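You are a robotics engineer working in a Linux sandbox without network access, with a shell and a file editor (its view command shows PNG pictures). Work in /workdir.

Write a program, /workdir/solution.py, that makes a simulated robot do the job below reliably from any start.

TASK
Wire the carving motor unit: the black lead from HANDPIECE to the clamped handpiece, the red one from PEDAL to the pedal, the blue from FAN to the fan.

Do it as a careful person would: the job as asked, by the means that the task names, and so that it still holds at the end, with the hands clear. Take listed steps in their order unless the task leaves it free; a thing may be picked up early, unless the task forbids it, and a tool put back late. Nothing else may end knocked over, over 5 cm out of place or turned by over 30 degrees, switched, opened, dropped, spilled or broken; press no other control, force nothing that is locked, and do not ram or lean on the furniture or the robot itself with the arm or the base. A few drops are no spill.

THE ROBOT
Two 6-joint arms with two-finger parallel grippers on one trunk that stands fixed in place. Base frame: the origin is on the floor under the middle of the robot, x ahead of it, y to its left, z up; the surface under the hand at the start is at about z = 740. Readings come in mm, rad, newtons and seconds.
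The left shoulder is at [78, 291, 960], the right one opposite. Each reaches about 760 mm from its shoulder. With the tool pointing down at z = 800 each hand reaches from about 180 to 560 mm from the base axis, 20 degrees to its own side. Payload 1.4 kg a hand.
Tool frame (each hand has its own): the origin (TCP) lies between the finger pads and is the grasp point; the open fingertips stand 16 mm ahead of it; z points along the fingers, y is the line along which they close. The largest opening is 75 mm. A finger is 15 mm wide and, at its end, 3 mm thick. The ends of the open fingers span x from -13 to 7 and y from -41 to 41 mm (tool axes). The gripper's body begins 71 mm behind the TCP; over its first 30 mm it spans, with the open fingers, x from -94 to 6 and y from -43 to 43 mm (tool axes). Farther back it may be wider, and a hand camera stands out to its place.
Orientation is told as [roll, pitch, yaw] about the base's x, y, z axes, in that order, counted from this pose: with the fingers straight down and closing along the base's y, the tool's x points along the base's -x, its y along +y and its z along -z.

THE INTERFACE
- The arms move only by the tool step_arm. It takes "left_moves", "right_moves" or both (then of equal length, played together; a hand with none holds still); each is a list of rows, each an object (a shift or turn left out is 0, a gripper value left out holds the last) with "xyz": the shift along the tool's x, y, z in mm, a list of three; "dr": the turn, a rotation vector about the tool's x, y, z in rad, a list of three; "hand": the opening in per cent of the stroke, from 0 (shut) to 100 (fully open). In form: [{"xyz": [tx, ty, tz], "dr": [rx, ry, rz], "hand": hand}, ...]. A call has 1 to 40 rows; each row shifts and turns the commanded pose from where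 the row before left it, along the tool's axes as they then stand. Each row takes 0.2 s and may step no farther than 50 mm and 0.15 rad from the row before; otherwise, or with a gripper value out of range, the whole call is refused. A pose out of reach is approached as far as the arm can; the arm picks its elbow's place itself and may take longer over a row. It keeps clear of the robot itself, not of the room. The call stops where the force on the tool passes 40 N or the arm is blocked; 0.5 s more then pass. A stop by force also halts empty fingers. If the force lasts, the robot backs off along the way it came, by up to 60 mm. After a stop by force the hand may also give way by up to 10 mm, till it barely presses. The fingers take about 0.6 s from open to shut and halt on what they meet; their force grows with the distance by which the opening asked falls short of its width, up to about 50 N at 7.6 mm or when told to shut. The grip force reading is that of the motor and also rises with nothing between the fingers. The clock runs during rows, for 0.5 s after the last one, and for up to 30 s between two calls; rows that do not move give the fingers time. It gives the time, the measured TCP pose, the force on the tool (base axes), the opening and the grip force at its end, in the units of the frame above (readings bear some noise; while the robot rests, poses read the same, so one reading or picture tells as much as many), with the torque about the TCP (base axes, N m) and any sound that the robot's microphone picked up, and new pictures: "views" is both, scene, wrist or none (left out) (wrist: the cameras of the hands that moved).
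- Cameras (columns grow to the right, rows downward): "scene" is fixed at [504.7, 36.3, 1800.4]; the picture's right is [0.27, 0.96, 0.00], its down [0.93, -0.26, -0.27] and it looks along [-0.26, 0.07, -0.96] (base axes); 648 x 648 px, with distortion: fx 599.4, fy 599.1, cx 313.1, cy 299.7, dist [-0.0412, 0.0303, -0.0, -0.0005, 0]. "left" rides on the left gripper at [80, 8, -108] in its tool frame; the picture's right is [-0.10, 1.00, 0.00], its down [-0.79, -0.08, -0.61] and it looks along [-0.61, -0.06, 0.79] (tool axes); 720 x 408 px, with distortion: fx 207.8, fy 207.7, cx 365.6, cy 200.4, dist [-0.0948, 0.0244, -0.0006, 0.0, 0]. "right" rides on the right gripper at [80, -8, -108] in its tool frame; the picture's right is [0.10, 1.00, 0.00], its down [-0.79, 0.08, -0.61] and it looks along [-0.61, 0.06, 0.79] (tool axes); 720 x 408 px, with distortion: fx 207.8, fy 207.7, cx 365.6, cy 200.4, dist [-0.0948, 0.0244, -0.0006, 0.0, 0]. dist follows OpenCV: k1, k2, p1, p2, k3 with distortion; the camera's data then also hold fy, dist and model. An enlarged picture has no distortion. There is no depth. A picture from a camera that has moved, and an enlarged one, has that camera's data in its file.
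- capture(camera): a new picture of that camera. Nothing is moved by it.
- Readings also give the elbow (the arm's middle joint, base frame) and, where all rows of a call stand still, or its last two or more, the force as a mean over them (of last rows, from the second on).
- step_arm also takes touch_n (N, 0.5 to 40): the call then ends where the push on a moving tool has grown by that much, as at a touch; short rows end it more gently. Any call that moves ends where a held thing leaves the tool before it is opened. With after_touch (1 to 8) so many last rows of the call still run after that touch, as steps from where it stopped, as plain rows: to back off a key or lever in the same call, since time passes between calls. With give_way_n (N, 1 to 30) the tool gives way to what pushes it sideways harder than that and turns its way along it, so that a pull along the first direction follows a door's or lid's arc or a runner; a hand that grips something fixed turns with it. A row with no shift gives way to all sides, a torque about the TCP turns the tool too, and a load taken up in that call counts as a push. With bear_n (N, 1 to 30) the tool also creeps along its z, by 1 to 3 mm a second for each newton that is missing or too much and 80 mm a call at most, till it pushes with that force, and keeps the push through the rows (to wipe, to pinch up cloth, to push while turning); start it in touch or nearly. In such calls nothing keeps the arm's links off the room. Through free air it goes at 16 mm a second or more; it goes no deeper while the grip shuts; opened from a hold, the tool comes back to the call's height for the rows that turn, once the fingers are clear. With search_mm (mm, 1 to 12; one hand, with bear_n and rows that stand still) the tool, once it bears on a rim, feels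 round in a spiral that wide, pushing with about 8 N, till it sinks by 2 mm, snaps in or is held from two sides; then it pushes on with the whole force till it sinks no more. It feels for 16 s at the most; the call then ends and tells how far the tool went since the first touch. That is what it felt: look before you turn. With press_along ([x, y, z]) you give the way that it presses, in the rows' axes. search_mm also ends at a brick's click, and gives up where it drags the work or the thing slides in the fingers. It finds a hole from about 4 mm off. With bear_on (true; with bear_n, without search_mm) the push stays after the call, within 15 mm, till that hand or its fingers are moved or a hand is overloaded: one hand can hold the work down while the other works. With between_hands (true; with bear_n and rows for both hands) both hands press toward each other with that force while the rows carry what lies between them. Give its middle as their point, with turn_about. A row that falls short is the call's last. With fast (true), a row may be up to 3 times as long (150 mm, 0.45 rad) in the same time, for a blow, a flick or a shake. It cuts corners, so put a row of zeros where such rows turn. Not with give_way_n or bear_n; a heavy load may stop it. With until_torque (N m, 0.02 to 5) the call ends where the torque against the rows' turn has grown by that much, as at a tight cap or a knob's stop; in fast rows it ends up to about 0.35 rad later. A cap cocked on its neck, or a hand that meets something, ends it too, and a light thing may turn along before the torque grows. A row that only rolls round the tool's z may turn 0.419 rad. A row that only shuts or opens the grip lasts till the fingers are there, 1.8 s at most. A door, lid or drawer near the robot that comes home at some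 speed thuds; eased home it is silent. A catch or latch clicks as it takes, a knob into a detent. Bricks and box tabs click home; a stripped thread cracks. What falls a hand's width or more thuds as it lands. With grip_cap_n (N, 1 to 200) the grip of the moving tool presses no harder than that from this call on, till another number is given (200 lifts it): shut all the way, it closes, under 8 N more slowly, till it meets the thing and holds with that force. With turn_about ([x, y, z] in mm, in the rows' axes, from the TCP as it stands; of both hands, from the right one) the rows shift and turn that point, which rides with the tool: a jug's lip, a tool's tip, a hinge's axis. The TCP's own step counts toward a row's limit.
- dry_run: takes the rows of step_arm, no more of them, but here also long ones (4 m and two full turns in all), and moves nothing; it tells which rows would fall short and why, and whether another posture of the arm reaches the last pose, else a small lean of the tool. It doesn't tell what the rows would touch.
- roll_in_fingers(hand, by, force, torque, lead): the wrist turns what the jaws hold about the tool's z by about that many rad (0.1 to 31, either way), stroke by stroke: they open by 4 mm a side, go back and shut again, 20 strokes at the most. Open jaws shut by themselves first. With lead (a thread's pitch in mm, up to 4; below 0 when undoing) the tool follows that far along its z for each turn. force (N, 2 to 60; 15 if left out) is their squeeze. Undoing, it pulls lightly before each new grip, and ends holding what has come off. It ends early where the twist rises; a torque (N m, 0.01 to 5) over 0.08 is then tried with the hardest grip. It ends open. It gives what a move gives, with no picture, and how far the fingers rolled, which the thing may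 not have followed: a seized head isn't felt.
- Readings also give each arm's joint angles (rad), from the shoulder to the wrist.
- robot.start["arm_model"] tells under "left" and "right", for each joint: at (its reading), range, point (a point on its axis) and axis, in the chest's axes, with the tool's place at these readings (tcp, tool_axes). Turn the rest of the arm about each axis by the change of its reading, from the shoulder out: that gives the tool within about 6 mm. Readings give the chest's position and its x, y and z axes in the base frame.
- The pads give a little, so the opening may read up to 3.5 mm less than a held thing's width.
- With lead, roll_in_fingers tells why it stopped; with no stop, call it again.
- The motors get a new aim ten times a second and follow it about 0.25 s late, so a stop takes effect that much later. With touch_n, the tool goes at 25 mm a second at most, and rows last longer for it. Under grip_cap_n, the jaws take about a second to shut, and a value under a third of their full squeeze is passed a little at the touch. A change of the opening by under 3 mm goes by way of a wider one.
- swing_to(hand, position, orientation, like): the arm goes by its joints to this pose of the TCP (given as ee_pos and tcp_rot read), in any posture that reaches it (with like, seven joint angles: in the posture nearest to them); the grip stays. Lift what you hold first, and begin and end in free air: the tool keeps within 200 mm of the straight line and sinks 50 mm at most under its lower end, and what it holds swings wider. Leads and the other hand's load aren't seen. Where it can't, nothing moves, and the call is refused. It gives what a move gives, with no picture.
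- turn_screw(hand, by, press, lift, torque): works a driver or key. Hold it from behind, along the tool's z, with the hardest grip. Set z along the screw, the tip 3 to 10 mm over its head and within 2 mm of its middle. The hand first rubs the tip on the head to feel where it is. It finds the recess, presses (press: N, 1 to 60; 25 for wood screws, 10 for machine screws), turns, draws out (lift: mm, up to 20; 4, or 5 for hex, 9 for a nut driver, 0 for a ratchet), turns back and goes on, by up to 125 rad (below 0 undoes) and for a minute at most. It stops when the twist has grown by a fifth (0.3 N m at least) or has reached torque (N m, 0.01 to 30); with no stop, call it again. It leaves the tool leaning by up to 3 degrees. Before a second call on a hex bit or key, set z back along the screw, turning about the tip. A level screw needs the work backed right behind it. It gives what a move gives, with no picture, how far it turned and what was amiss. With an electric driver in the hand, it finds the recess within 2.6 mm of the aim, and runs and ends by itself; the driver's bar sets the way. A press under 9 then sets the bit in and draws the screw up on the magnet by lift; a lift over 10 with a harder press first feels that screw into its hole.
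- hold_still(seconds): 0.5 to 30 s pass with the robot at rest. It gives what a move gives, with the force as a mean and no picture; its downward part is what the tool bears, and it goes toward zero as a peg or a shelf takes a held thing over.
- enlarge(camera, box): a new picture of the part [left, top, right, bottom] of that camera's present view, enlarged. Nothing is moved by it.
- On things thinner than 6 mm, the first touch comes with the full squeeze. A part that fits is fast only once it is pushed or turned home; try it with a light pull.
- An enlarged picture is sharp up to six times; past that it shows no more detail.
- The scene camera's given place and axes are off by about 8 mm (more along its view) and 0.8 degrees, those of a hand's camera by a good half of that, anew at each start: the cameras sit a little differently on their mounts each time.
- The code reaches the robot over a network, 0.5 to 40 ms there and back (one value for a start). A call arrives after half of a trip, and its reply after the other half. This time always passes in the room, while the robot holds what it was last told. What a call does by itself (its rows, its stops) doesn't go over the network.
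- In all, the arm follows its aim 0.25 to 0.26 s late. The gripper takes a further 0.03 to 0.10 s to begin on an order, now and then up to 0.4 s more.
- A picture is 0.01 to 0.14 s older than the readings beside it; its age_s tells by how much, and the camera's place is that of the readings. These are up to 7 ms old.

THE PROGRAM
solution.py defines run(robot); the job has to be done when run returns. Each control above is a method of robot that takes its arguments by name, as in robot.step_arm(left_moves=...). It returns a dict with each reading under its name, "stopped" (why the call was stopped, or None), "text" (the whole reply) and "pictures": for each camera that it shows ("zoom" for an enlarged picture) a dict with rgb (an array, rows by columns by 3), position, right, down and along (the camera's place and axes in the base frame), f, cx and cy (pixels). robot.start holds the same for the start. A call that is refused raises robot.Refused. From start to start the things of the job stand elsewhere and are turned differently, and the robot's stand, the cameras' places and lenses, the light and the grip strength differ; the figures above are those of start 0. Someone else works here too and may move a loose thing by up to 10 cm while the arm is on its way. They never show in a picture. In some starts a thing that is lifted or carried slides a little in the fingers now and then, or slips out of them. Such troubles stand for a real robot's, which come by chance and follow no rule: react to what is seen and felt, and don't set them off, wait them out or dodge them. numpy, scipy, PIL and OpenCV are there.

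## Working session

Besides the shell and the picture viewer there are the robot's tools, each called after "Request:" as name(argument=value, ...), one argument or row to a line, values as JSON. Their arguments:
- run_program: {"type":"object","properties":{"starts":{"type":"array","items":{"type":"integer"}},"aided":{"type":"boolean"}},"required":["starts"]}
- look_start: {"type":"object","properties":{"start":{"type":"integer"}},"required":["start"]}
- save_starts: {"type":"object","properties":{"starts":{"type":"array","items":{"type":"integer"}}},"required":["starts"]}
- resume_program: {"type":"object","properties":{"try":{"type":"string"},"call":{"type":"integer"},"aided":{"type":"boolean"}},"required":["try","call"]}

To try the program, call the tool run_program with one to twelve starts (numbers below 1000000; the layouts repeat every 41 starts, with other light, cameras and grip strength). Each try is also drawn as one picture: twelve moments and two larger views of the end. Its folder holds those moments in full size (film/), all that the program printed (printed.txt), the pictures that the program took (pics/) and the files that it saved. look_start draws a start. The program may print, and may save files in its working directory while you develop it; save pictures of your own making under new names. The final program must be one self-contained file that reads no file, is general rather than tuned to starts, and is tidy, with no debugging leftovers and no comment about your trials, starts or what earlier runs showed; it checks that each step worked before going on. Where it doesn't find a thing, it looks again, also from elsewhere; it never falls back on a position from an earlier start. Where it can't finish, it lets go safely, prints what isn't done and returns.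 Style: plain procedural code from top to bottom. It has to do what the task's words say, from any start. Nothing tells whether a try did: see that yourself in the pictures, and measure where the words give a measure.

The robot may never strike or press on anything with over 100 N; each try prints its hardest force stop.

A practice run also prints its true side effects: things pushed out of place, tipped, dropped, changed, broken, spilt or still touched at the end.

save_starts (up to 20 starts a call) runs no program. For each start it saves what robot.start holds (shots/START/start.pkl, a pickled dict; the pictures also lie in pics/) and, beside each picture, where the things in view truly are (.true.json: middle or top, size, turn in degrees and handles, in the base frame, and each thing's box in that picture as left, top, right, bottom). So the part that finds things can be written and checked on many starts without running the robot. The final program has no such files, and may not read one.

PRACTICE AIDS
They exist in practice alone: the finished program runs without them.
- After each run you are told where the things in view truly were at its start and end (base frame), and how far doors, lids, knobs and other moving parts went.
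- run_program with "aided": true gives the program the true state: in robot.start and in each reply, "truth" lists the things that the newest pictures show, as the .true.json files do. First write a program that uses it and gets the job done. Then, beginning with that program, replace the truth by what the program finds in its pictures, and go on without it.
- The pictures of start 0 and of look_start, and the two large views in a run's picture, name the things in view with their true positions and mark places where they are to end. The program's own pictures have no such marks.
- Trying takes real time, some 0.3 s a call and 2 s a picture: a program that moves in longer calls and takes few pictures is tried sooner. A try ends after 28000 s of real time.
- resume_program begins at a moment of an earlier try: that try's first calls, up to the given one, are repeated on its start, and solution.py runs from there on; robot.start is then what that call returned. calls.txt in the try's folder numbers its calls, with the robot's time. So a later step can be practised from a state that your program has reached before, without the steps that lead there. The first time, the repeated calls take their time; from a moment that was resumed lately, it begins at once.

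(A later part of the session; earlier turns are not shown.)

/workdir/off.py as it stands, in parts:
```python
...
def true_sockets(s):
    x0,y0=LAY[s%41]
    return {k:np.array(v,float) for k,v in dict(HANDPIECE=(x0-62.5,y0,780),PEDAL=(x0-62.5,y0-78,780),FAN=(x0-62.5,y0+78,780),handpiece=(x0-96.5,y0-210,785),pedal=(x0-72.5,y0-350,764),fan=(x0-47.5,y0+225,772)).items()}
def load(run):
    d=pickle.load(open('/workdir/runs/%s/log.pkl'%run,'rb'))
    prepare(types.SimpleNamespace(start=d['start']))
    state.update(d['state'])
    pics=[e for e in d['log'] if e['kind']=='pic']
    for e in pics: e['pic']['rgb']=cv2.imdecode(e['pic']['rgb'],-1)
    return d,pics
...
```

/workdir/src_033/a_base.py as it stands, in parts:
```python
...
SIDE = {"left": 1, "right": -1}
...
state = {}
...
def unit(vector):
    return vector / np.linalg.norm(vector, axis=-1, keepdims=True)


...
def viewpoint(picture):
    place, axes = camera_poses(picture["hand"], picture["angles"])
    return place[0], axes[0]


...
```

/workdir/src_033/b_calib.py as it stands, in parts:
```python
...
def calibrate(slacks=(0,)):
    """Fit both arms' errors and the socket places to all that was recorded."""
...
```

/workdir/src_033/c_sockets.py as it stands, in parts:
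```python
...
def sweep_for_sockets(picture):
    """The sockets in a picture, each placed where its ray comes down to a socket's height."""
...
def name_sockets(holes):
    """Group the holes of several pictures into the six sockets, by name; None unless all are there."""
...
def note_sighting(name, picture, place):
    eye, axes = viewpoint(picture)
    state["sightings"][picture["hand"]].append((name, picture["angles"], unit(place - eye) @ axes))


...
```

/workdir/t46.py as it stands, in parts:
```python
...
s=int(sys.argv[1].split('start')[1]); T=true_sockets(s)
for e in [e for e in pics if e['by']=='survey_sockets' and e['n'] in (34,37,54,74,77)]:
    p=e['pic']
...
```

View /workdir/tmp/m.png

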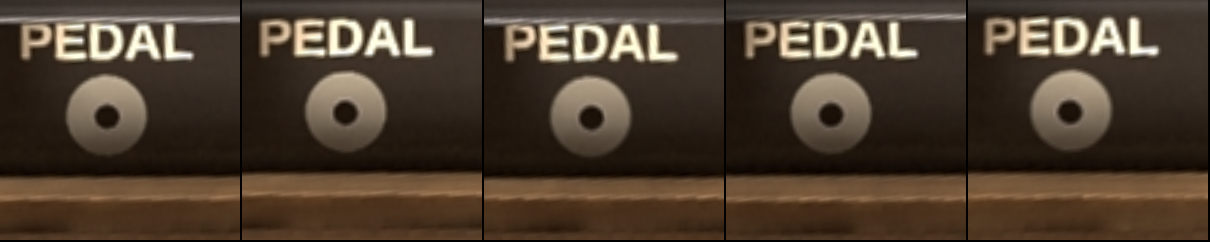

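```bash
cd /workdir && cat ed.py && cat src/dev.py && ls runs | wc -l && ls runs/*/log.pkl | awk -F/ '{print $2}' | tr '\n' ' '
```

```text
def sub(f,a,b,n=1):
    s=open(f).read(); assert a in s,(f,a); open(f,'w').write(s.replace(a,b) if n==0 else s.replace(a,b,n))
def between(f,a,b,new):
    s=open(f).read(); i=s.index(a); j=s.index(b,i) if b else len(s); open(f,'w').write(s[:i]+new+s[j:])
A,B,C,D,E,F,S,M=['/workdir/src/%s.py'%n for n in 'a_base b_calib c_sockets d_plugs e_plan f_handle y_setup z_main'.split()]


# ================= development harness
import pickle as _pickle, time as _time, traceback as _tb, copy as _copy, sys as _sys
np.set_printoptions(precision=1, suppress=True, linewidth=200)
_LOG = []
_OUT = open('trace.txt', 'w')
def _say(*a): print(*a, file=_OUT, flush=True)
def _snap():
    return _copy.deepcopy({k: v for k, v in state.items() if k not in ('robot', 'lens', 'reply')})
class _Rec:
    def __init__(s, r): s.r = r; s.start = r.start; s.Refused = r.Refused; s.n = 0; s.truth = r.start.get('truth'); s.known = {t['name']: t for t in s.truth or []}
    def __getattr__(s, name):
        def f(**k):
            r = getattr(s.r, name)(**k); s.n += 1
            if r.get('pictures') and 'truth' in r: s.truth = r['truth']; s.known.update({t['name']: t for t in s.truth})
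            _LOG.append(dict(kind='call', n=s.n, name=name, args=k, reply={a: b for a, b in r.items() if a != 'pictures'}, command=_copy.deepcopy(state.get('command')), errors=_copy.deepcopy(state.get('errors')), stack=[x.name for x in _tb.extract_stack()[-8:-1]]))
            extra = [l for l in r['text'].split('\n') if not l.startswith(('time', 'left_', 'right_', 'chest', 'stops so far')) and 'joints allow' not in l]
            if extra and name not in ('enlarge', 'capture'): _say('   #%d' % s.n, r.get('time'), [e[:170] for e in extra])
            return r
        return f
_shoot = shoot
def shoot(hand, points=None):
    p = _shoot(hand, points)
    d = dict(p); d['rgb'] = cv2.imencode('.png', p['rgb'])[1]
    _LOG.append(dict(kind='pic', n=state['robot'].n, by=_sys._getframe(1).f_code.co_name, pic=d, points=points, truth=state['robot'].truth, gap=finger_gap(hand), errors=_copy.deepcopy(state['errors']), sockets=_copy.deepcopy(state['sockets']), plugged=dict(state['plugged'])))
    return p
def _short(v):
    if isinstance(v, np.ndarray):
        if v.shape == (3, 3): return 'att' + str(Rotation.from_matrix(v @ FINGERS_DOWN).as_euler('yxz', degrees=True).round())
        return str(v) if v.size < 8 else 'arr'
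    if isinstance(v, dict): return 'pic' if 'rgb' in v else '{' + ','.join('%s:%s' % (k, _short(x)) for k, x in v.items()) + '}'
    if isinstance(v, (list, tuple)): return '(' + ', '.join(_short(x) for x in v) + ')'
    if isinstance(v, (float, np.floating)): return '%.2f' % v
    return str(v)
def _trace(name):
    f = globals()[name]
    def g(*a, **k):
        r = f(*a, **k)
        _say('#%d t=%.0f %s(%s) -> %s' % (state['robot'].n, state['reply']['time'], name, ', '.join(x for x in a if isinstance(x, str)), _short(r)[:700]))
        if name in _AFTER: _AFTER[name](r, *a, **k)
        return r
    globals()[name] = g
_AFTER = {}
exec(open('/workdir/src/devtrace.py').read())
_run = run
def run(robot):
    t = _time.time(); c = _time.process_time()
    try: _run(_Rec(robot)); _verdict(state["robot"])
    except Exception: print(_tb.format_exc()[-600:]); _say(_tb.format_exc())
    print('real %.0f s, cpu %.0f s, pics %d' % (_time.time() - t, _time.process_time() - c, sum(e['kind'] == 'pic' for e in _LOG)))
    _pickle.dump(dict(start=robot.start, log=_LOG, state=_snap()), open('log.pkl', 'wb'))
129
003_start0 004_start0 005_start0 006_start0 007_start0 008_start0 009_start0 011_start0 011_start10 011_start12 011_start17 011_start5 011_start8 012_start0 012_start12 012_start17 012_start8 016_start0 016_start1 016_start10 016_start14 016_start17 016_start19 016_start4 016_start8 017_start0 017_start1 017_start10 017_start14 017_start17 017_start19 017_start4 017_start8 018_start12 018_start2 018_start3 018_start5 018_start58 018_start6 018_start60 018_start7 019_start11 019_start13 019_start15 019_start16 019_start18 019_start46 019_start47 019_start9 025_start101 025_start42 025_start45 025_start49 025_start51 025_start53 025_start55 025_start56 025_start57 025_start87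 025_start88 025_start99 030_start128 030_start129 030_start140 030_start142 030_start83 030_start86 030_start90 030_start92 030_start94 030_start96 030_start97 030_start98 031_start41 031_start43 031_start44 031_start48 031_start50 031_start52 031_start54 031_start59 031_start84 031_start85 031_start89 031_start91 032_start100 032_start124 032_start127 032_start131 032_start135 032_start82 032_start93 032_start95 034_start28 034_start30 035_start110 035_start112 035_start136 035_start137 035_start138 035_start139 035_start69 035_start71 
```

```bash
cd /workdir && cat src/d_plugs.py src/e_plan.py
```

```text
# ---------------------------------------------------------------- leads and plugs

def bench_view(picture, low, high, cell, height=PLUG_HALF[2]):
    """The picture laid on the bench between two corners: its points, and masks of wood and of each lead."""
    points = grid((BENCH + height) * Z, X, np.arange(low[0], high[0], cell), Y, np.arange(low[1], high[1], cell))
    colours, shown = sample(picture, points)
    eye, axes = viewpoint(picture)
    rays = (points - eye) @ axes
    shown &= (rays[..., 1] < -0.15 * rays[..., 2]) | (np.abs(rays[..., 0]) > 0.75 * rays[..., 2])
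    shown &= ~at_devices(points, -5)
    bench = shown & on_bench(points)
    view = {"points": points, "cell": cell, "eye": eye, "shown": shown}
    if bench.sum() < 100:
        return dict(view, **{name: bench & False for name in ("wood", *LEADS)})
    tint = (cv2.GaussianBlur(colours, (0, 0), 0.7) + 2) / np.median(colours[bench] + 2, axis=0)
    view["wood"] = shown & (np.abs(np.log(tint / tint[..., :1])) < [1, 0.15, 0.25]).all(2) & (tint[..., 0] > 0.5)
    weight = (view["wood"] & bench)[..., None].astype(np.float32)
    window = (int(50 / cell),) * 2
    wood_tint = (cv2.blur(tint * weight, window) + 0.02) / (cv2.blur(weight, window)[..., None] + 0.02)
    red, green, blue = (tint / wood_tint).transpose(2, 0, 1)
    shown &= on_bench(points, -2)
    view["red"] = shown & (green < 0.75) & (red > 1.3 * green)
    view["blue"] = shown & (red < 0.75) & (blue - red > 0.45) & (blue > 2.1 * red)
    bluish = cv2.dilate(view["blue"].astype(np.uint8), disc(2 / cell)).astype(bool)
    grey = (red < 0.62) & (blue > 1.2 * red) | (red < 0.8) & (blue > 1.6 * red)
    dark = (red < 0.56) & ~at_devices(points, 11) & on_bench(points, 2)
    view["black"] = shown & (grey | dark) & ~bluish & ~view["red"]
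    for colour in LEADS:
        labels, _ = ndimage.label(cv2.morphologyEx(view[colour].astype(np.uint8), cv2.MORPH_OPEN, disc(1 / cell)))
        view[colour] = (labels > 0) & (np.bincount(labels.ravel())[labels] > 40 / cell ** 2)
    return view


def at_devices(points, margin):
    """Which points lie in the row of devices, its front moved out by margin."""
    return np.any([(points[..., 0] > low[0] - margin) & (points[..., 1] > low[1] - 26) & (points[..., 1] < high[1] + 26)
                   for low, high in device_boxes() if low[2] < BENCH], axis=0)


def on_bench(points, margin=0):
    low, high = state["bench"]
    return ((points[..., :2] > low + margin) & (points[..., :2] < high - margin)).all(-1)


def plug_pattern(view, middle, yaw):
    """What a plug should look like in the view: positive on its outline's inside, negative just outside."""
    reach = int(42 / view["cell"])
    axes = np.array([heading(yaw), heading(yaw + 90), Z])

    def outline(points):
        rays = middle + points @ axes - view["eye"]
        flat = view["eye"] + rays * (middle[2] - view["eye"][2]) / rays[:, 2:] - middle
        hull = cv2.convexHull(np.round((flat[:, 1::-1] / view["cell"] + reach) * 16).astype(np.int32))
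        return cv2.fillConvexPoly(np.zeros((2 * reach + 1,) * 2, np.uint8), hull, 1, shift=4)

    body = outline(np.vstack([corners(0, PLUG_HALF - 2 + 2 * axis) for axis in np.eye(3)]))
    tail = outline(corners(-22 * X, [8, 2, 2])) & ~body
    band = cv2.dilate(body | outline(corners(22 * X, [4, 1, 1])), disc(4 / view["cell"]))
    band &= ~body & ~outline(corners(-22 * X, [8, 4, 4]))
    return ((body + tail) / (body + tail).sum() - band / band.sum()).astype(np.float32)


def disc(radius):
    return cv2.getStructuringElement(cv2.MORPH_ELLIPSE, (2 * int(radius) + 1,) * 2)


def find_plugs(view, colour):
    """The plugs of a colour that lie in the view, best first."""
    others = np.any([view[other] for other in LEADS if other != colour], axis=0) | ~view["shown"]
    edge = int(56 / view["cell"])
    evidence = np.pad(view[colour] + 0.3 * others, edge, constant_values=0.3).astype(np.float32)
    filled = ring_mean(view[colour].astype(np.float32), 0, 9 / view["cell"])
    filled = cv2.GaussianBlur(filled, (0, 0), 3 / view["cell"])
    plugs = []
    for _ in range(8):
        row, column = np.unravel_index(filled.argmax(), filled.shape)
        if filled[row, column] < 0.45:
            break
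        cv2.circle(filled, (int(column), int(row)), int(20 / view["cell"]), 0, -1)
        middle, patch = view["points"][row, column], evidence[row:row + 2 * edge + 1, column:column + 2 * edge + 1]

        def fit(yaw):
            scores = cv2.matchTemplate(patch, plug_pattern(view, middle, yaw), cv2.TM_CCORR)
            shift = (np.array(np.unravel_index(scores.argmax(), scores.shape)) - len(scores) // 2) * view["cell"]
            return {"colour": colour, "score": scores.max(), "middle": middle + np.r_[shift, 0], "yaw": yaw}

        rough = max(map(fit, range(-180, 180, 12)), key=lambda plug: plug["score"])
        yaws = rough["yaw"] + np.arange(-12, 13, 1.5)
        scores = ndimage.gaussian_filter1d([fit(yaw)["score"] for yaw in yaws], 1.5, mode="nearest")
        plugs.append(fit(yaws[scores.argmax()]))
    return distinct([plug for plug in plugs if plug["score"] > 0.55])


def distinct(plugs):
    plugs = sorted(plugs, key=lambda plug: -plug["score"])
    return [plug for index, plug in enumerate(plugs)
            if all(np.linalg.norm(plug["middle"] - better["middle"]) > 22 for better in plugs[:index])]


def measure_bench(views):
    """The corners of the wooden bench top in front of the devices."""
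    wood = np.any([view["wood"] for view in views], axis=0)
    spans = []
    for axis in (1, 0):
        counts = ndimage.median_filter(wood.sum(axis), 9)
        labels, _ = ndimage.label(counts > 0.4 * counts.max())
        spans.append(np.flatnonzero(labels == np.bincount(labels)[1:].argmax() + 1)[[0, -1]])
    low, high = views[0]["points"][tuple(spans)][:, :2]
    return low + 4, np.array([state["bench"][1][0], high[1] - 4])


def note_view(view):
    """Bring the map of the leads up to date where the view shows the bench; give the loose plugs in it."""
    plugs = []
    for colour in LEADS:
        old = state["map"][colour]
        cells = (old - view["points"][0, 0, :2]).T / view["cell"]
        hidden = ndimage.map_coordinates(view["shown"].astype(np.uint8), cells, order=0) == 0
        thin = np.s_[::round(2 / view["cell"]), ::round(2 / view["cell"])]
        state["map"][colour] = np.vstack([old[hidden], view["points"][thin][view[colour][thin]][:, :2]])
        plugs += find_plugs(view, colour)
    seated = [state["sockets"][name] - 20 * X - view["eye"] for name in state["plugged"]]
    return [plug for plug in plugs
            if all(np.linalg.norm(np.cross(unit(plug["middle"] - view["eye"]), ray)) > 14 for ray in seated)]


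def look_near(hand, plug, reach=60):
    """Look closely at where a plug should lie; how it lies, or None."""
    colour, middle = plug["colour"], plug["middle"]
    picture = shoot(hand, corners(middle, [reach, reach, 0]))
    seen = note_view(bench_view(picture, middle - 1.5 * reach, middle + 1.5 * reach, 0.5))
    seen = [other for other in seen if other["colour"] == colour and np.linalg.norm(other["middle"] - middle) < reach]
    return min(seen, key=lambda other: np.linalg.norm(other["middle"] - middle) - 100 * other["score"], default=None)


def map_bench(shift=(0, 0, 0)):
    """Look down on the bench with each hand: which sockets are still filled, and the loose plugs by colour."""
    sockets = np.array(list(state["sockets"].values()))
    low, high = sockets.min(0) - [260, 220, 0], sockets.max(0) + [0, 260, 0]
    pictures = []
    for hand in sorted(SIDE, key=lambda hand: tool_pose(hand)[0][2]):
        middle = np.array([np.median(sockets[:, 0]) - 105, (low[1] + high[1]) / 2 + SIDE[hand] * 200, BENCH])
        travel(hand, middle + [-58, 0, 235] + shift, attitude(15, SIDE[hand] * 5))
        pictures.append(shoot(hand, corners(middle, [120, 270, 0])))
    if "bench" not in state:
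        state["bench"] = low[:2] + [130, 220], high[:2] + [100, -260]
        state["bench"] = measure_bench([bench_view(picture, low, high, 1) for picture in pictures])
    plain = 3 if "pop" in state["sounds"] else 7
    for name, picture in itertools.product(sorted(state["plugged"]), pictures):
        if any(score > plain for score, _, _ in find_holes(picture, state["sockets"][name], 8, 8, 0.5)):
            state["plugged"].pop(name, None)
    plugs = []
    for picture in pictures:
        view = bench_view(picture, low, high, 1)
        plugs += [dict(plug, score=plug["score"] - abs(plug["middle"][1] - view["eye"][1]) / 2000)
                  for plug in note_view(view)]
    return {colour: distinct([plug for plug in plugs if plug["colour"] == colour])[:len(pair - state["plugged"].keys())]
            for colour, pair in LEADS.items()}


# ---------------------------------------------------------------- planning

def room_from_leads(points, skip=None):
    """Distance on the bench from each point to the nearest lead, but for the one skipped."""
    mapped = np.vstack([[[9999, 9999]]] + [state["map"][colour] for colour in LEADS if colour != skip])
    return cKDTree(mapped).query(points[..., :2])[0]


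def usable(hand, places, attitudes, margin, boxes=None):
    """Which of the tool poses the arm reaches with that much room round it."""
    angles, reached = postures(hand, places, attitudes)
    reached[reached] = clearance(hand, angles[reached], OPEN, boxes or obstacles()) > margin
    return reached


def grasp_poses(grasp, middles, yaws):
    """For plugs lying so: where the TCP grips each, where it first looks from, and the tool's axes."""
    frames = attitude(0, np.asarray(yaws) + grasp["flip"], grasp["roll"]) @ FINGERS_DOWN
    axes = frames @ attitude(grasp["lean"])
    forward, up = frames[..., 0], frames[..., 2]
    height = grasp["lift"] + tip_depth(axes, 2 * PLUG_HALF[1]) - PLUG_HALF[2]
    places = middles - grasp["ahead"] * forward + up * (height / up[..., 2])[..., None]
    return places, places + 75 * up + max(0, 25 - 0.7 * grasp["lean"]) * forward, axes


def graspable(grasp, middles, yaws, margin=5):
    """Which of the plugs lying so can be gripped with that grasp."""
    places, overs, axes = grasp_poses(grasp, np.reshape(middles, (-1, 3)), np.atleast_1d(yaws))
    good = np.ones(len(places), bool)
    for share in (0, 1, 0.3, 0.6):
        if good.any():
            good[good] = usable(grasp["hand"], (places + share * (overs - places))[good], axes[good], margin)
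    return good


def surely_graspable(grasp, plug):
    return graspable(grasp, [plug["middle"]] * 2, [plug["yaw"] - 3, plug["yaw"] + 3]).all()


def mishaps(grasp):
    """How often a like grasp has failed since the last plug went in."""
    return sum(other["hand"] == grasp["hand"] and abs(other["lean"] - grasp["lean"]) < 4 for other in state["failed"])


def plugging_grasps(name):
    """The grasps with which a hand can press a plug home into the socket, best first."""
    socket, grasps = state["sockets"][name], []
    for hand in sorted(SIDE, key=lambda hand: -SIDE[hand] * socket[1]):
        for lean in (36, 44, 27, 48, 18):
            for ahead in (15, 18):
                grasp = {"hand": hand, "lean": lean, "ahead": ahead, "roll": 0, "flip": 0, "lift": 0}
                place, _, axes = grasp_poses(dict(grasp, lean=lean + NOSE_UP), socket - PLUG_HALF[0] * X, 0)
                if usable(hand, place + [[0, 0, 0], [-30, 0, 0], [-30, 27, 32], [-30, -27, 32]], [axes] * 4, 5).all():
                    grasps.append(grasp)
                    break
    return sorted(grasps, key=lambda grasp: (mishaps(grasp), grasp["ahead"]))


def room_for_fingers(colour, middles, yaws):
    """Distance from the axis of each plug lying so to the other leads."""
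    along = attitude(0, np.atleast_1d(yaws))[:, None, :, 0] * np.linspace(-16, 20, 7)[:, None]
    return room_from_leads(np.reshape(middles, (-1, 1, 3)) + along, colour).min(1)


def plan_plugging(plug, name):
    """A grasp that takes the plug straight into the socket, or None.  Other leads matter less after each shift."""
    if room_for_fingers(plug["colour"], plug["middle"], plug["yaw"])[0] < OPEN / 2 + 3 - 5 * len(state["laid"]):
        return None
    return next((grasp for grasp in plugging_grasps(name) if surely_graspable(grasp, plug)), None)


def shifting_grasps(plug):
    """The grasps that can lift the plug where it lies, with the fingertips above other leads: (cost, grasp)."""
    along, across, crowding = heading(plug["yaw"]), heading(plug["yaw"] + 90), {}
    for offset in (0, -5, 5, -9, 9):
        pads = grid(plug["middle"], along, np.array([-6, 0, 6]) + offset, across, [-8, 0, 8])
        crowding[offset] = abs(offset) + 6 * max(0, 5 - room_from_leads(pads, plug["colour"]).min())
    offset = min(crowding, key=crowding.get)
    grasps = []
    choices = itertools.product(SIDE, (0, 15, 30, 45), (0, 12, -12, 24, -24), (0, 180), (4, 8.5))
    for hand, lean, roll, flip, lift in choices:
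        grasp = {"hand": hand, "lean": lean, "ahead": 2 + lean / 10 + (offset if flip else -offset),
                 "roll": roll, "flip": flip, "lift": lift - abs(roll) / 8}
        grasps.append((1.5 * abs(roll) + flip / 4 + abs(lean - 15) / 3 + 20 * (lift - 4) + 25 * mishaps(grasp), grasp))
    return sorted(grasps, key=lambda pair: pair[0])


def resting_spots(plug, name):
    """Where the plug might be laid so that it can be gripped for its socket: middles, headings and costs."""
    forward, aside, turned = np.meshgrid([-240, -180, -120, -80, -50, -30, -15, 0, 20, 40, 60, 80, 100, 120, 140, 170],
                                         [-140, -110, -85, -65, -45, -22, 0, 22, 45, 65, 85, 110, 140],
                                         np.arange(-120, 121, 15))
    middles = plug["middle"] + np.outer(forward, heading(plug["yaw"])) + np.outer(aside, heading(plug["yaw"] + 90))
    yaws = plug["yaw"] + turned.ravel()
    # The springy cable trails behind a plug drawn aside; pushed back, it bows and turns the plug to the devices.
    pushed, drawn = np.maximum(0, -forward), np.maximum(0, forward)
    trailing = np.degrees(np.arctan2(aside, 110 + np.abs(aside) / 2 + drawn))
    strain = turned - trailing + np.clip(plug["yaw"] + trailing, -5.5 * np.sqrt(pushed), 5.5 * np.sqrt(pushed))
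    anchored = partner(name) in state["plugged"]
    costs = (pushed + 0.4 * drawn + 0.6 * np.abs(aside) + strain ** 2 / (3 if anchored else 8)).ravel()
    free = on_bench(middles, 40) & ~at_devices(middles, 18)
    fits, roomy = np.zeros((2, len(yaws)), bool)
    for grasp, (good, margin) in itertools.product(plugging_grasps(name), ((fits, 8), (roomy, 17))):
        untried = free & ~good & (costs < 500) & (np.cos(np.radians(yaws)) > -0.7)
        if untried.any():
            good[untried] = graspable(grasp, middles[untried], yaws[untried], margin)
    costs += ndimage.convolve1d(1.0 - fits.reshape(turned.shape), [10, 45, 60, 45, 10]).ravel() + 50 * ~roomy
    costs += 2 * ~fits * np.linalg.norm(middles - state["sockets"][name] + 55 * X, axis=1)
    for laid in state["laid"]:
        costs += 150 * (np.linalg.norm(middles - laid["middle"], axis=1) + np.abs(yaws - laid["yaw"]) < 30)
    costs += 6 * np.maximum(0, 28 - room_for_fingers(plug["colour"], middles, yaws))
    costs += 60 * strands_between(middles[:, 1], name, 20)
    if anchored:
        spans = np.linalg.norm(middles - state["sockets"][partner(name)] + 40 * X, axis=1)
        costs += 2 * np.maximum(0, spans - LEAD_REACH)
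    best = np.flatnonzero(free)[np.argsort(costs[free])[:200]]
    return middles[best], yaws[best], costs[best]


def plan_shift(plug, name):
    """How to lay the plug where it can be gripped for its socket: the grasp and the plug as laid, or None."""
    state["laid"].append(plug)
    middles, yaws, costs = resting_spots(plug, name)
    best, least = None, np.inf
    for cost, grasp in shifting_grasps(plug):
        hopeful = np.flatnonzero(costs + cost < least)
        if len(hopeful) and surely_graspable(grasp, plug):
            hopeful = hopeful[graspable(dict(grasp, roll=0), middles[hopeful], yaws[hopeful], 8)]
            if len(hopeful):
                spot = hopeful[costs[hopeful].argmin()]
                best, least = (grasp, dict(plug, middle=middles[spot], yaw=yaws[spot])), cost + costs[spot]
    return best


def landing_spot(name, aside):
    """Where to lay a hanging plug before its socket, toward the given side: free of other leads and easy to grip."""
    spots = grid(under(name), X, [-70, -60, -85, -100, -120], aside, [45, 20, 70]).reshape(-1, 3)
    yaws = np.full(len(spots), -25 * aside[1])
    merit = np.minimum(room_for_fingers(colour_for(name), spots, yaws), 30) - np.arange(len(spots))
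    merit += 30 * np.any([graspable(grasp, spots, yaws, 12) for grasp in plugging_grasps(name)], axis=0)
    merit += 100 * on_bench(spots, 60)
    for earlier in state["landings"]:
        merit -= 20 * (np.linalg.norm(spots - earlier, axis=1) < 20)
    state["landings"].append(spots[merit.argmax()])
    return state["landings"][-1]


def under(name):
    """The middle of a plug that lay on the bench right under the socket."""
    return np.r_[state["sockets"][name][:2], BENCH + PLUG_HALF[2]]


def colour_for(name):
    return next(colour for colour, pair in LEADS.items() if name in pair)


def partner(name):
    return next(pair[1 - pair.index(name)] for pair in LEADS.values() if name in pair)


def strands_between(y, name, margin=0):
    """How many plugged-in cable ends cross the bench between y and both sockets of this socket's lead."""
    low, high = sorted(state["sockets"][end][1] for end in (name, partner(name)))
    strands, y = np.array([state["sockets"][other][1] for other in state["plugged"]]), np.asarray(y)[..., None]
    return ((y - margin < strands) & (strands < low) | (high < strands) & (strands < y + margin)).sum(-1)


def is_lost(name, assigned):
    """Whether the plug for this socket is out of sight, or lies where no hand can grip it."""
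    plug = assigned.get(name)
    return plug is None or not any(surely_graspable(grasp, plug) for _, grasp in shifting_grasps(plug))


def is_trapped(name, assigned):
    """Whether the plug for this socket is lost, or lies beyond a lead that is plugged in."""
    return is_lost(name, assigned) or strands_between(assigned[name]["middle"][1], name, 30) > 0


def assign_plugs(loose):
    """Which loose plug is for which free socket: the shortest ways in all.  Its cable stands in for an unseen plug."""
    assigned = {}
    for colour, pair in LEADS.items():
        free = [name for name in pair if name not in state["plugged"]]
        places = [plug["middle"][:2] for plug in loose[colour]]
        if len(state["map"][colour]):
            places.append(np.median(state["map"][colour], axis=0))
        orders = list(itertools.permutations(free))
        ways = [sum(np.sum((place - state["sockets"][name][:2]) ** 2) for name, place in zip(names, places))
                for names in orders]
        assigned.update(zip(orders[np.argmin(ways)], loose[colour]))
    return assigned
```

```bash
cd /workdir && cat src/f_handle.py; cat build.sh
```

```text
# ---------------------------------------------------------------- handling

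def holds_plug(hand):
    """Whether the fingers stand as far apart as a plug is wide, across its flats or its edges."""
    return 11.5 < finger_gap(hand) < 21


def let_go(hand, rise):
    """Open the fingers and draw the hand away by rise."""
    set_gap(hand, OPEN)
    place, axes = tool_pose(hand)
    move(hand, place + rise, axes, pace=15)


def approach(plug, grasp):
    """Bring the hand over the plug, following it if it lies elsewhere; how to grip it then, or None."""
    hand = grasp["hand"]
    park(OTHER[hand])
    for _ in range(3):
        _, over, axes = grasp_poses(grasp, plug["middle"], plug["yaw"])
        travel(hand, over, axes, gap=OPEN)
        expected, plug = plug, look_near(hand, plug)
        if plug is None:
            break
        yaws = plug["yaw"] + np.array([0, 5, -5, 10, -10])
        good = graspable(grasp, [plug["middle"]] * len(yaws), yaws, 1)
        if not good.any():
            break
        plug["yaw"] = yaws[good.argmax()]
        off = np.linalg.norm(plug["middle"] - expected["middle"])
        if off < 15 and heading(plug["yaw"]) @ heading(expected["yaw"]) > 0.96:
            return plug
    return None


def straddle(plug, grasp):
    """Lower the open fingers round the plug; where its middle is, judged by where they meet the bench."""
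    hand, middle = grasp["hand"], plug["middle"]
    place, over, axes = grasp_poses(grasp, middle, plug["yaw"])
    sight = camera_poses(hand, state["angles"][hand])[0][0] - middle
    move(hand, place + 0.3 * (over - place), axes, pace=15)
    if grasp["lift"]:
        move(hand, place - Z, axes, pace=6)
        return middle
    touch_down(hand, place, axes)
    # An arm that sags is nearer to the bench than it reads, and so is the plug along the line of sight.
    level = tip_height(hand)
    nearer = sight / sight[2] * np.clip(level - 1.5, -3, 5) * [1, 1, 0]
    aim = place + level * Z
    for _ in range(2):
        miss = (tool_pose(hand)[0] - place - nearer) @ heading(plug["yaw"])
        if abs(miss) < 2:
            break
        aim = aim - 0.7 * miss * heading(plug["yaw"])
        follow(hand, line_path(hand, [(aim + 14 * Z, axes), (aim, axes)], 6), rest=3)
    return np.r_[(middle + nearer)[:2], BENCH + level + GRIP_HEIGHT]


def seize(hand, middle, yaw):
    """Shut the fingers on a plug that lies so; gives its middle and direction in the tool frame."""
    set_gap(hand, 0)
    tcp, axes = tool_pose(hand)
    return (middle - tcp) @ axes * [1, 0, 1], unit(heading(yaw) @ axes * [1, 0, 1])


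def pick(plug, grasp):
    """Grip the plug and lift it a little; how it sits in the hand, or None with the hand empty."""
    hand, plug = grasp["hand"], approach(plug, grasp)
    if plug:
        place, over, axes = grasp_poses(grasp, plug["middle"], plug["yaw"])
        grip = seize(hand, straddle(plug, grasp), plug["yaw"])
        if holds_plug(hand):
            move(hand, place + 0.45 * (over - place), axes, pace=12)
        if holds_plug(hand):
            return grip
        let_go(hand, over - tool_pose(hand)[0])
    state["failed"].append(grasp)
    return None


def lay_down(grasp, plug, grip):
    """Lay the held plug as plug tells; how it then lies, or None."""
    hand = grasp["hand"]
    place, over, axes = grasp_poses(dict(grasp, roll=0), plug["middle"], plug["yaw"])
    place[2] = max(place[2], (plug["middle"] - axes @ grip[0])[2])
    carry(hand, place + 0.4 * (over - place), axes, pace=15)
    move(hand, place, axes, pace=10)
    let_go(hand, over - place)
    state["laid"].append(plug)
    seen = look_near(hand, plug)
    return seen if seen and heading(seen["yaw"]) @ heading(plug["yaw"]) > 0 else None


def aloft(hand, spot, height):
    """A pose that lets the held lead hang with its lower end so high over the spot."""
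    place = np.r_[spot[:2], BENCH + LEAD_HANG + height]
    attitudes = attitude(np.arange(85, 116, 10), bearing(place - state["model"][hand]["point"][0]) / 2)
    reached = postures(hand, [place] * len(attitudes), attitudes)[1]
    return place, attitudes[reached.argmax() if reached.any() else -1]


def hoist(name, grasp):
    """Lift the lead clear of the others by the plug held for this socket; lay its other plug before its own socket."""
    hand, socket, home = grasp["hand"], state["sockets"][name], state["sockets"][partner(name)]
    aside = np.sign(socket[1] - home[1]) * Y
    spot = landing_spot(partner(name), aside) + (25 + grasp["lean"] / 2) * X
    travel(hand, *aloft(hand, socket - 60 * X - 50 * aside, 150), pace=20, touch_n=SNAG)
    if not holds_plug(hand):
        return
    travel(hand, *aloft(hand, spot, 100), pace=10)
    # The hanging plug has to stop swinging before it is set down.
    note(state["robot"].hold_still(seconds=8))
    move(hand, *aloft(hand, spot + 10 * aside, -95), pace=8)
    travel(hand, np.array([socket[0] - 70, home[1], BENCH + 210]) + 235 * aside, attitude(grasp["lean"]), pace=15)


def pin_place(hand, tip):
    tcp, axes = tool_pose(hand)
    return tcp + axes @ tip


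def line_up(hand, tip, target, axes):
    """Glide the pin's tip along the socket's axis to the target; gives how far beside it the tip ends."""
    offset = np.zeros(3)
    for _ in range(4):
        place = target + offset - axes @ tip
        follow(hand, line_path(hand, [(place - 16 * X, axes), (place, axes)], 6), rest=4)
        miss = (pin_place(hand, tip) - target) * [0, 1, 1]
        if np.linalg.norm(miss) < 1.2:
            break
        offset = np.clip(offset - 0.7 * miss, -6, 6)
    return np.linalg.norm(miss)


def strained(hand, tip, targets, axes, forces):
    """Postures with the pin's tip at the targets, the soft joints set ahead by what these forces along x bend them."""
    angles, _ = postures(hand, targets - axes @ tip, [axes] * len(targets))
    tcp, now, points, directions = chain(hand, angles)
    return angles + jacobian(tcp + now @ tip, points, directions)[:, 0] * np.array(forces)[:, None] / STIFFNESS


def snapped(mark):
    """Whether a plug has been heard to snap in since that mark in the sounds, and not to pop out again."""
    return "snap" in state["sounds"][mark:].split("pop")[-1]


def press_home(hand, tip, hole, lean):
    """Feel for the socket with the lined-up plug, and press and rock it till it snaps.

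    Then try it with a light pull, and press it to the bottom once more.
    """
    ahead = state["command"][hand] - state["angles"][hand]
    mark = len(state["sounds"])

    def push(depths, forces, rock=0):
        axes = attitude(min(lean + rock, STEEPEST))
        command(hand, strained(hand, tip, hole + np.outer(depths, X), axes, forces) + ahead, rest=1)
        return pin_place(hand, tip) - hole

    def ease(depth, force, rock):
        return push(depth - np.array([0.1, 0.25]) * force, [force / 2, 0], rock)[0]

    at = push([-4], [0.3])
    for depth in np.arange(-1.5, 22, 2.5):
        before, at = at, push([depth], [0.3])
        if depth - at[0] > 2 and at[0] - before[0] < 1.2:
            break
    else:
        return
    for force, rock in PRESSES:
        at = push(at[0] + np.array([1, 2]), [force - 2, force], rock)
        if snapped(mark) or np.linalg.norm(at[1:]) > 4 + force / 4 or "force" in str(state["reply"]["stopped"]):
            break
    seated = ease(at[0], force, rock)
    if snapped(mark):
        push([seated - 1], [-3], rock)
        at = push(np.linspace(seated, at[0], 4), np.linspace(0, force, 4), rock)
        ease(at[0], force, rock)


def plug_in(name, grasp, grip):
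    """Carry the held plug to the socket and press it in; True once it has snapped in and is let go."""
    hand, (middle, direction) = grasp["hand"], grip
    tip = middle + (PLUG_HALF[0] + PIN) * direction
    lean = np.degrees(np.arctan2(direction[2], -direction[0])) + NOSE_UP
    leans = lean - np.array([0, 2, 4, 6])
    lean = leans[postures(hand, state["sockets"][name] - 25 * X - attitude(leans) @ tip, attitude(leans))[1].argmax()]
    socket = sight_socket(hand, name, tip, attitude(lean))
    mark = len(state["sounds"])
    for across, up in AIMS:
        if socket is None or not holds_plug(hand):
            break
        hole = socket + [0, SIDE[hand] * (YIELD[hand] + across), up]
        if line_up(hand, tip, hole - 7 * X, attitude(lean)) < 4 and holds_plug(hand):
            press_home(hand, tip, hole, lean)
        if snapped(mark):
            state["plugged"][name] = grasp, pin_place(hand, tip) - (PLUG_HALF[0] + PIN) * X
            state.update(failed=[], laid=[])
            let_go(hand, np.array([-15, 0, 60]))
            return True
        place, now = tool_pose(hand)
        move(hand, place + (hole - pin_place(hand, tip) - 18) * X, now, pace=8, rest=0)
    return False


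def unplug(name):
    """Pull a plug out again, gripping it as it was put in: the grasp and how it sits in the hand, or None."""
    grasp, middle = state["plugged"].pop(name)
    hand = grasp["hand"]
    place, over, axes = grasp_poses(grasp, middle, 0)
    park(OTHER[hand])
    travel(hand, over, axes, gap=OPEN)
    move(hand, place, axes, pace=8)
    grip = seize(hand, middle, 0)
    axes, seat, mark = tool_pose(hand)[1], pin_place(hand, grip[0]), len(state["sounds"])
    for depth, force in PULLS:
        if holds_plug(hand) and "pop" not in state["sounds"][mark:]:
            shares = np.array([0.6, 1])
            command(hand, strained(hand, grip[0], seat + np.outer(shares * depth, X), axes, shares * force), rest=1)
    if "pop" not in state["sounds"][mark:]:
        state["plugged"][name] = grasp, middle
    elif holds_plug(hand):
        move(hand, place - 50 * X, axes, pace=12)
        return grasp, grip
    let_go(hand, over - tool_pose(hand)[0])
    return None


def take(name, plug, lay_first=False):
    """Grip a plug for its socket, laying it elsewhere first if need be: the grasp and how it is held, or None."""
    grasp = None if lay_first else plan_plugging(plug, name)
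    if grasp is None:
        plan = plan_shift(plug, name)
        grip = plan and pick(plug, plan[0])
        plug = grip and lay_down(*plan, grip)
        grasp = plug and plan_plugging(plug, name)
    grip = grasp and pick(plug, grasp)
    return grip and (grasp, grip)


def connect(name, grasp, grip):
    """Put the held plug into the socket, or else back on the bench."""
    if partner(name) not in state["plugged"]:
        hoist(name, grasp)
    if plug_in(name, grasp, grip):
        return
    if not holds_plug(grasp["hand"]):
        let_go(grasp["hand"], -15 * X)
        return
    state["failed"].append(grasp)
    below = {"colour": colour_for(name), "middle": under(name) - 70 * X, "yaw": 0}
    middles, yaws, costs = resting_spots(below, name)
    spot = np.argmin(costs + 1000 * ~graspable(grasp, middles, yaws, 8))
    lay_down(grasp, dict(below, middle=middles[spot], yaw=yaws[spot]), grip)


cd /workdir; cat src/[a-w]_*.py src/y_setup.py src/z_main.py > solution.py
if [ "$1" != final ]; then cat src/dev.py >> solution.py; else python - <<'P'
s=open('/workdir/solution.py').read().rstrip()+'\n'; open('/workdir/solution.py','w').write(s)
P
fi
```

```bash
cd /workdir && cat > mkcache.py <<'EOF'
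exec(open('off.py').read())
import os
os.makedirs('svc',exist_ok=True)
runs=sorted(r.split('/')[1] for r in glob.glob('runs/*/log.pkl') if int(r.split('/')[1][:3])>=16)
k,n=int(sys.argv[1]),int(sys.argv[2])
for run in runs[k::n]:
    if os.path.exists('svc/%s.pkl'%run): continue
    try:
        d,pics=load(run)
        sv=[e for e in pics if e['by']=='survey_sockets'][:6]
        if len(sv)<6: print(run,'few'); continue
        final=copy.deepcopy(state['errors']); fs=copy.deepcopy(state['sockets'])
        for h in SIDE:
            state['edges'][h]=state['edges'][h][:6]; state['touches'][h]=[]; state['errors'][h]=np.zeros(18); state['sightings'][h]=[]
        state['sockets']={}
        calibrate((0.08, 0.05, 0.03, 0.015, 0.005, 0))
        others=[e for e in pics if e['by'] in('sight_socket','map_bench')]
        for e in others+sv: e['pic']['rgb']=cv2.imencode('.png',e['pic']['rgb'])[1]
        pickle.dump(dict(state={k:state[k] for k in('model','errors','mount')},pics=[e['pic'] for e in sv],others=others),open('svc/%s.pkl'%run,'wb'))
    except Exception as ex: print(run,repr(ex))
EOF
(OMP_NUM_THREADS=1 python mkcache.py 0 2 & OMP_NUM_THREADS=1 python mkcache.py 1 2; wait); ls svc | wc -l; du -sh svc
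```

```text
86
1.2G	svc
```

```bash
cd /workdir && df -h . | tail -1 && cat > svtest.py <<'EOF'
exec(open('off.py').read())
cv2.setNumThreads(1)
if len(sys.argv)>3: exec(open(sys.argv[3]).read())
k,n=int(sys.argv[1]),int(sys.argv[2])
for f in sorted(glob.glob('svc/*.pkl'))[k::n]:
    d=pickle.load(open(f,'rb')); state.clear(); state.update(d['state'])
    s=int(f.split('start')[1][:-4]); T=true_sockets(s)
    for p in d['pics']: p['rgb']=cv2.imdecode(p['rgb'],-1)
    holes=[h for p in d['pics'] for h in sweep_for_sockets(p)]
    named=name_sockets(holes)
    def which(h):
        eye=viewpoint(h[3])[0]; r=unit(h[1]-eye)
        dist={k:np.linalg.norm(np.cross(r,v-eye)) for k,v in T.items()}
        k=min(dist,key=dist.get); return k if dist[k]<25 else None
    ok=named is not None and all(which(h)==k for k,g in named.items() for h in g)
    kind=lambda k: k if k in('fan','handpiece') else 'ring'
    best=[max([h[0] for h in holes if which(h)==k],default=0) for k in T]
    cnt=[sum(which(h)==k for h in holes) for k in T]
    wrong=[(which(h),h[2],round(float(h[0]),1)) for h in holes if which(h) and kind(which(h))!=h[2]]
    false=[(h[2],round(float(h[0]),1),h[1].round().astype(int).tolist()) for h in holes if not which(h)]
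    print(f[4:-4],'OK' if ok else 'FAIL',np.array(best).round().astype(int),sum(cnt),wrong or '',false or '',flush=True)
EOF
time (OMP_NUM_THREADS=1 python svtest.py 0 2 > tmp/a0.txt & OMP_NUM_THREADS=1 python svtest.py 1 2 > tmp/a1.txt; wait); sort tmp/a0.txt tmp/a1.txt > tmp/old.txt; cut -c1-170 tmp/old.txt
```

```text
/dev/vda        252G  9.2G   72G  12% /
016_start0 OK [16 14 14  8 11 14] 20  
016_start1 OK [18 14 18 18 18 10] 20  
016_start10 OK [16 17 16  7 16 16] 25  
016_start14 OK [15 16 15  7 15 14] 24  
016_start17 OK [14 15 16  6 13 12] 17  
016_start19 OK [16 15 16  7 17 15] 16  
016_start4 OK [15 15 15  6 16 16] 22  
016_start8 OK [14 15 15 11 14 15] 18  
017_start0 OK [15 15 14  7 12 13] 20  
017_start1 OK [18 15 18 18 18 15] 20  
017_start10 OK [16 17 16  7 17 16] 25  
017_start14 OK [16 15 15  8 15 14] 24  
017_start17 OK [14 15 15  6 13 13] 17  
017_start19 OK [16 15 15  6 17 15] 16  
017_start4 OK [15 15 15  7 16 17] 22  
017_start8 OK [14 15 15 11 14 15] 18  
018_start12 OK [15 15 15  7 14 15] 24  
018_start2 OK [14 14 14  5 13 12] 21  
018_start3 OK [15 16 15  6 17 15] 23  
018_start5 OK [16 16 18 13 16 15] 19  
018_start58 OK [14 14 14  7 15  4] 16  
018_start6 OK [16 18 15  5 14 14] 21  
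018_start60 OK [18 17 17 13 18 17] 17  
018_start7 OK [16 16 15 11 14 13] 21  
019_start11 OK [15 15 15  8 17 14] 20  
019_start13 OK [16 16 18  7 14 14] 20  
019_start15 OK [18 18 16 13 17 14] 20  
019_start16 OK [16 17 14  6 14 13] 23  
019_start18 OK [18 17 18  5 14 16] 23  
019_start46 OK [14 14 16  7 15 13] 19  
019_start47 OK [15 17 14  7 16 14] 20  
019_start9 OK [15 16 15  5 15  9] 23  
025_start101 OK [14 14 14  6 15 15] 16  
025_start42 OK [15 15 15 10 17 13] 20  
025_start45 OK [15 14 15  6 15 16] 22  [('handpiece', 3.4, [343, 469, 786]), ('handpiece', 3.0, [343, 435, 786])]
025_start49 OK [14 14 14  4 12 16] 18  
025_start51 OK [15 15 16  6 16 16] 25  
025_start53 OK [18 16 19 11 16 18] 23  
025_start55 OK [16 17 16  8 16 15] 24  
025_start56 OK [16 16 13  6 13 13] 20  
025_start57 OK [17 18 17 14 17 14] 23  
025_start87 OK [16 15 15  8 16 14] 19  
025_start88 OK [15 15 14  6 15 13] 21  
025_start99 OK [11 13 13  7 13  8] 17  
030_start128 OK [14 14 14  6 14 13] 19  
030_start129 OK [18 18 18 15 18 17] 21  
030_start140 OK [18 16 15 16  5  7] 17  
030_start142 OK [15 15 15  6 16 17] 16  
030_start83 OK [14 14 15  8 15 15] 20  
030_start86 OK [14 14 14  7 15 15] 22  
030_start90 OK [15 15 16  4 13 15] 18  
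030_start92 OK [14 15 14  6 14 15] 24  
030_start94 OK [16 16 16  6 15 15] 24  
030_start96 OK [13 14 13  6 12 13] 24  
030_start97 OK [15 15 13  7 13 12] 20  
030_start98 OK [17 15 15  8 15 14] 23  
031_start41 OK [ 5 19 20 18  5 16] 20  
031_start43 OK [15 15 15 15 15 14] 21  
031_start44 OK [16 16 16  7 17 12] 22  
031_start48 OK [13  9 13  6 13  8] 20  
031_start50 OK [15 16 15  9 17  8] 23  
031_start52 OK [19  8 20 18 18 16] 19  
031_start54 OK [16 11 18  4  3  4] 18  
031_start59 OK [15 15 15  7 14 13] 21  
031_start84 OK [16 16 14  7 14 15] 21  
031_start85 OK [17 17 16  6 18 15] 22  
031_start89 OK [16 16 14 11 13 13] 20  
031_start91 OK [14 15 14  5 14  7] 22  
032_start100 OK [16 16 16  7 16 14] 22  
032_start124 OK [14 15 14  5 13 13] 20  
032_start127 OK [14 14 14  4 13 14] 21  
032_start131 OK [14 15 16  4 12 15] 18  
032_start135 OK [20 20 19  5 17 19] 23  
032_start82 OK [17 17 17 14 17 17] 20  
032_start93 OK [16 16 15 16 18 14] 20  
032_start95 OK [14 15 16  9 14 12] 20  
034_start28 OK [15 17 14  5 12 13] 20  
034_start30 OK [13 15 17  7 16 17] 21  
035_start110 OK [17 18  9  5 16 18] 17  
035_start112 OK [15 16 16  8 16 16] 21  
035_start136 OK [15 16 18  9 12 13] 20  
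035_start137 OK [15 15 15  6 14 15] 24  
035_start138 FAIL [19 19 10  4 18 16] 19  [('handpiece', 3.2, [411, 311, 786])]
035_start139 OK [15 17 15  9 15 10] 23  
035_start69 FAIL [16 16 15  7  0 13] 18  
035_start71 OK [15 14 16  7 16 14] 21  
real	1m45.717s
user	3m20.424s
sys	0m8.814s
```

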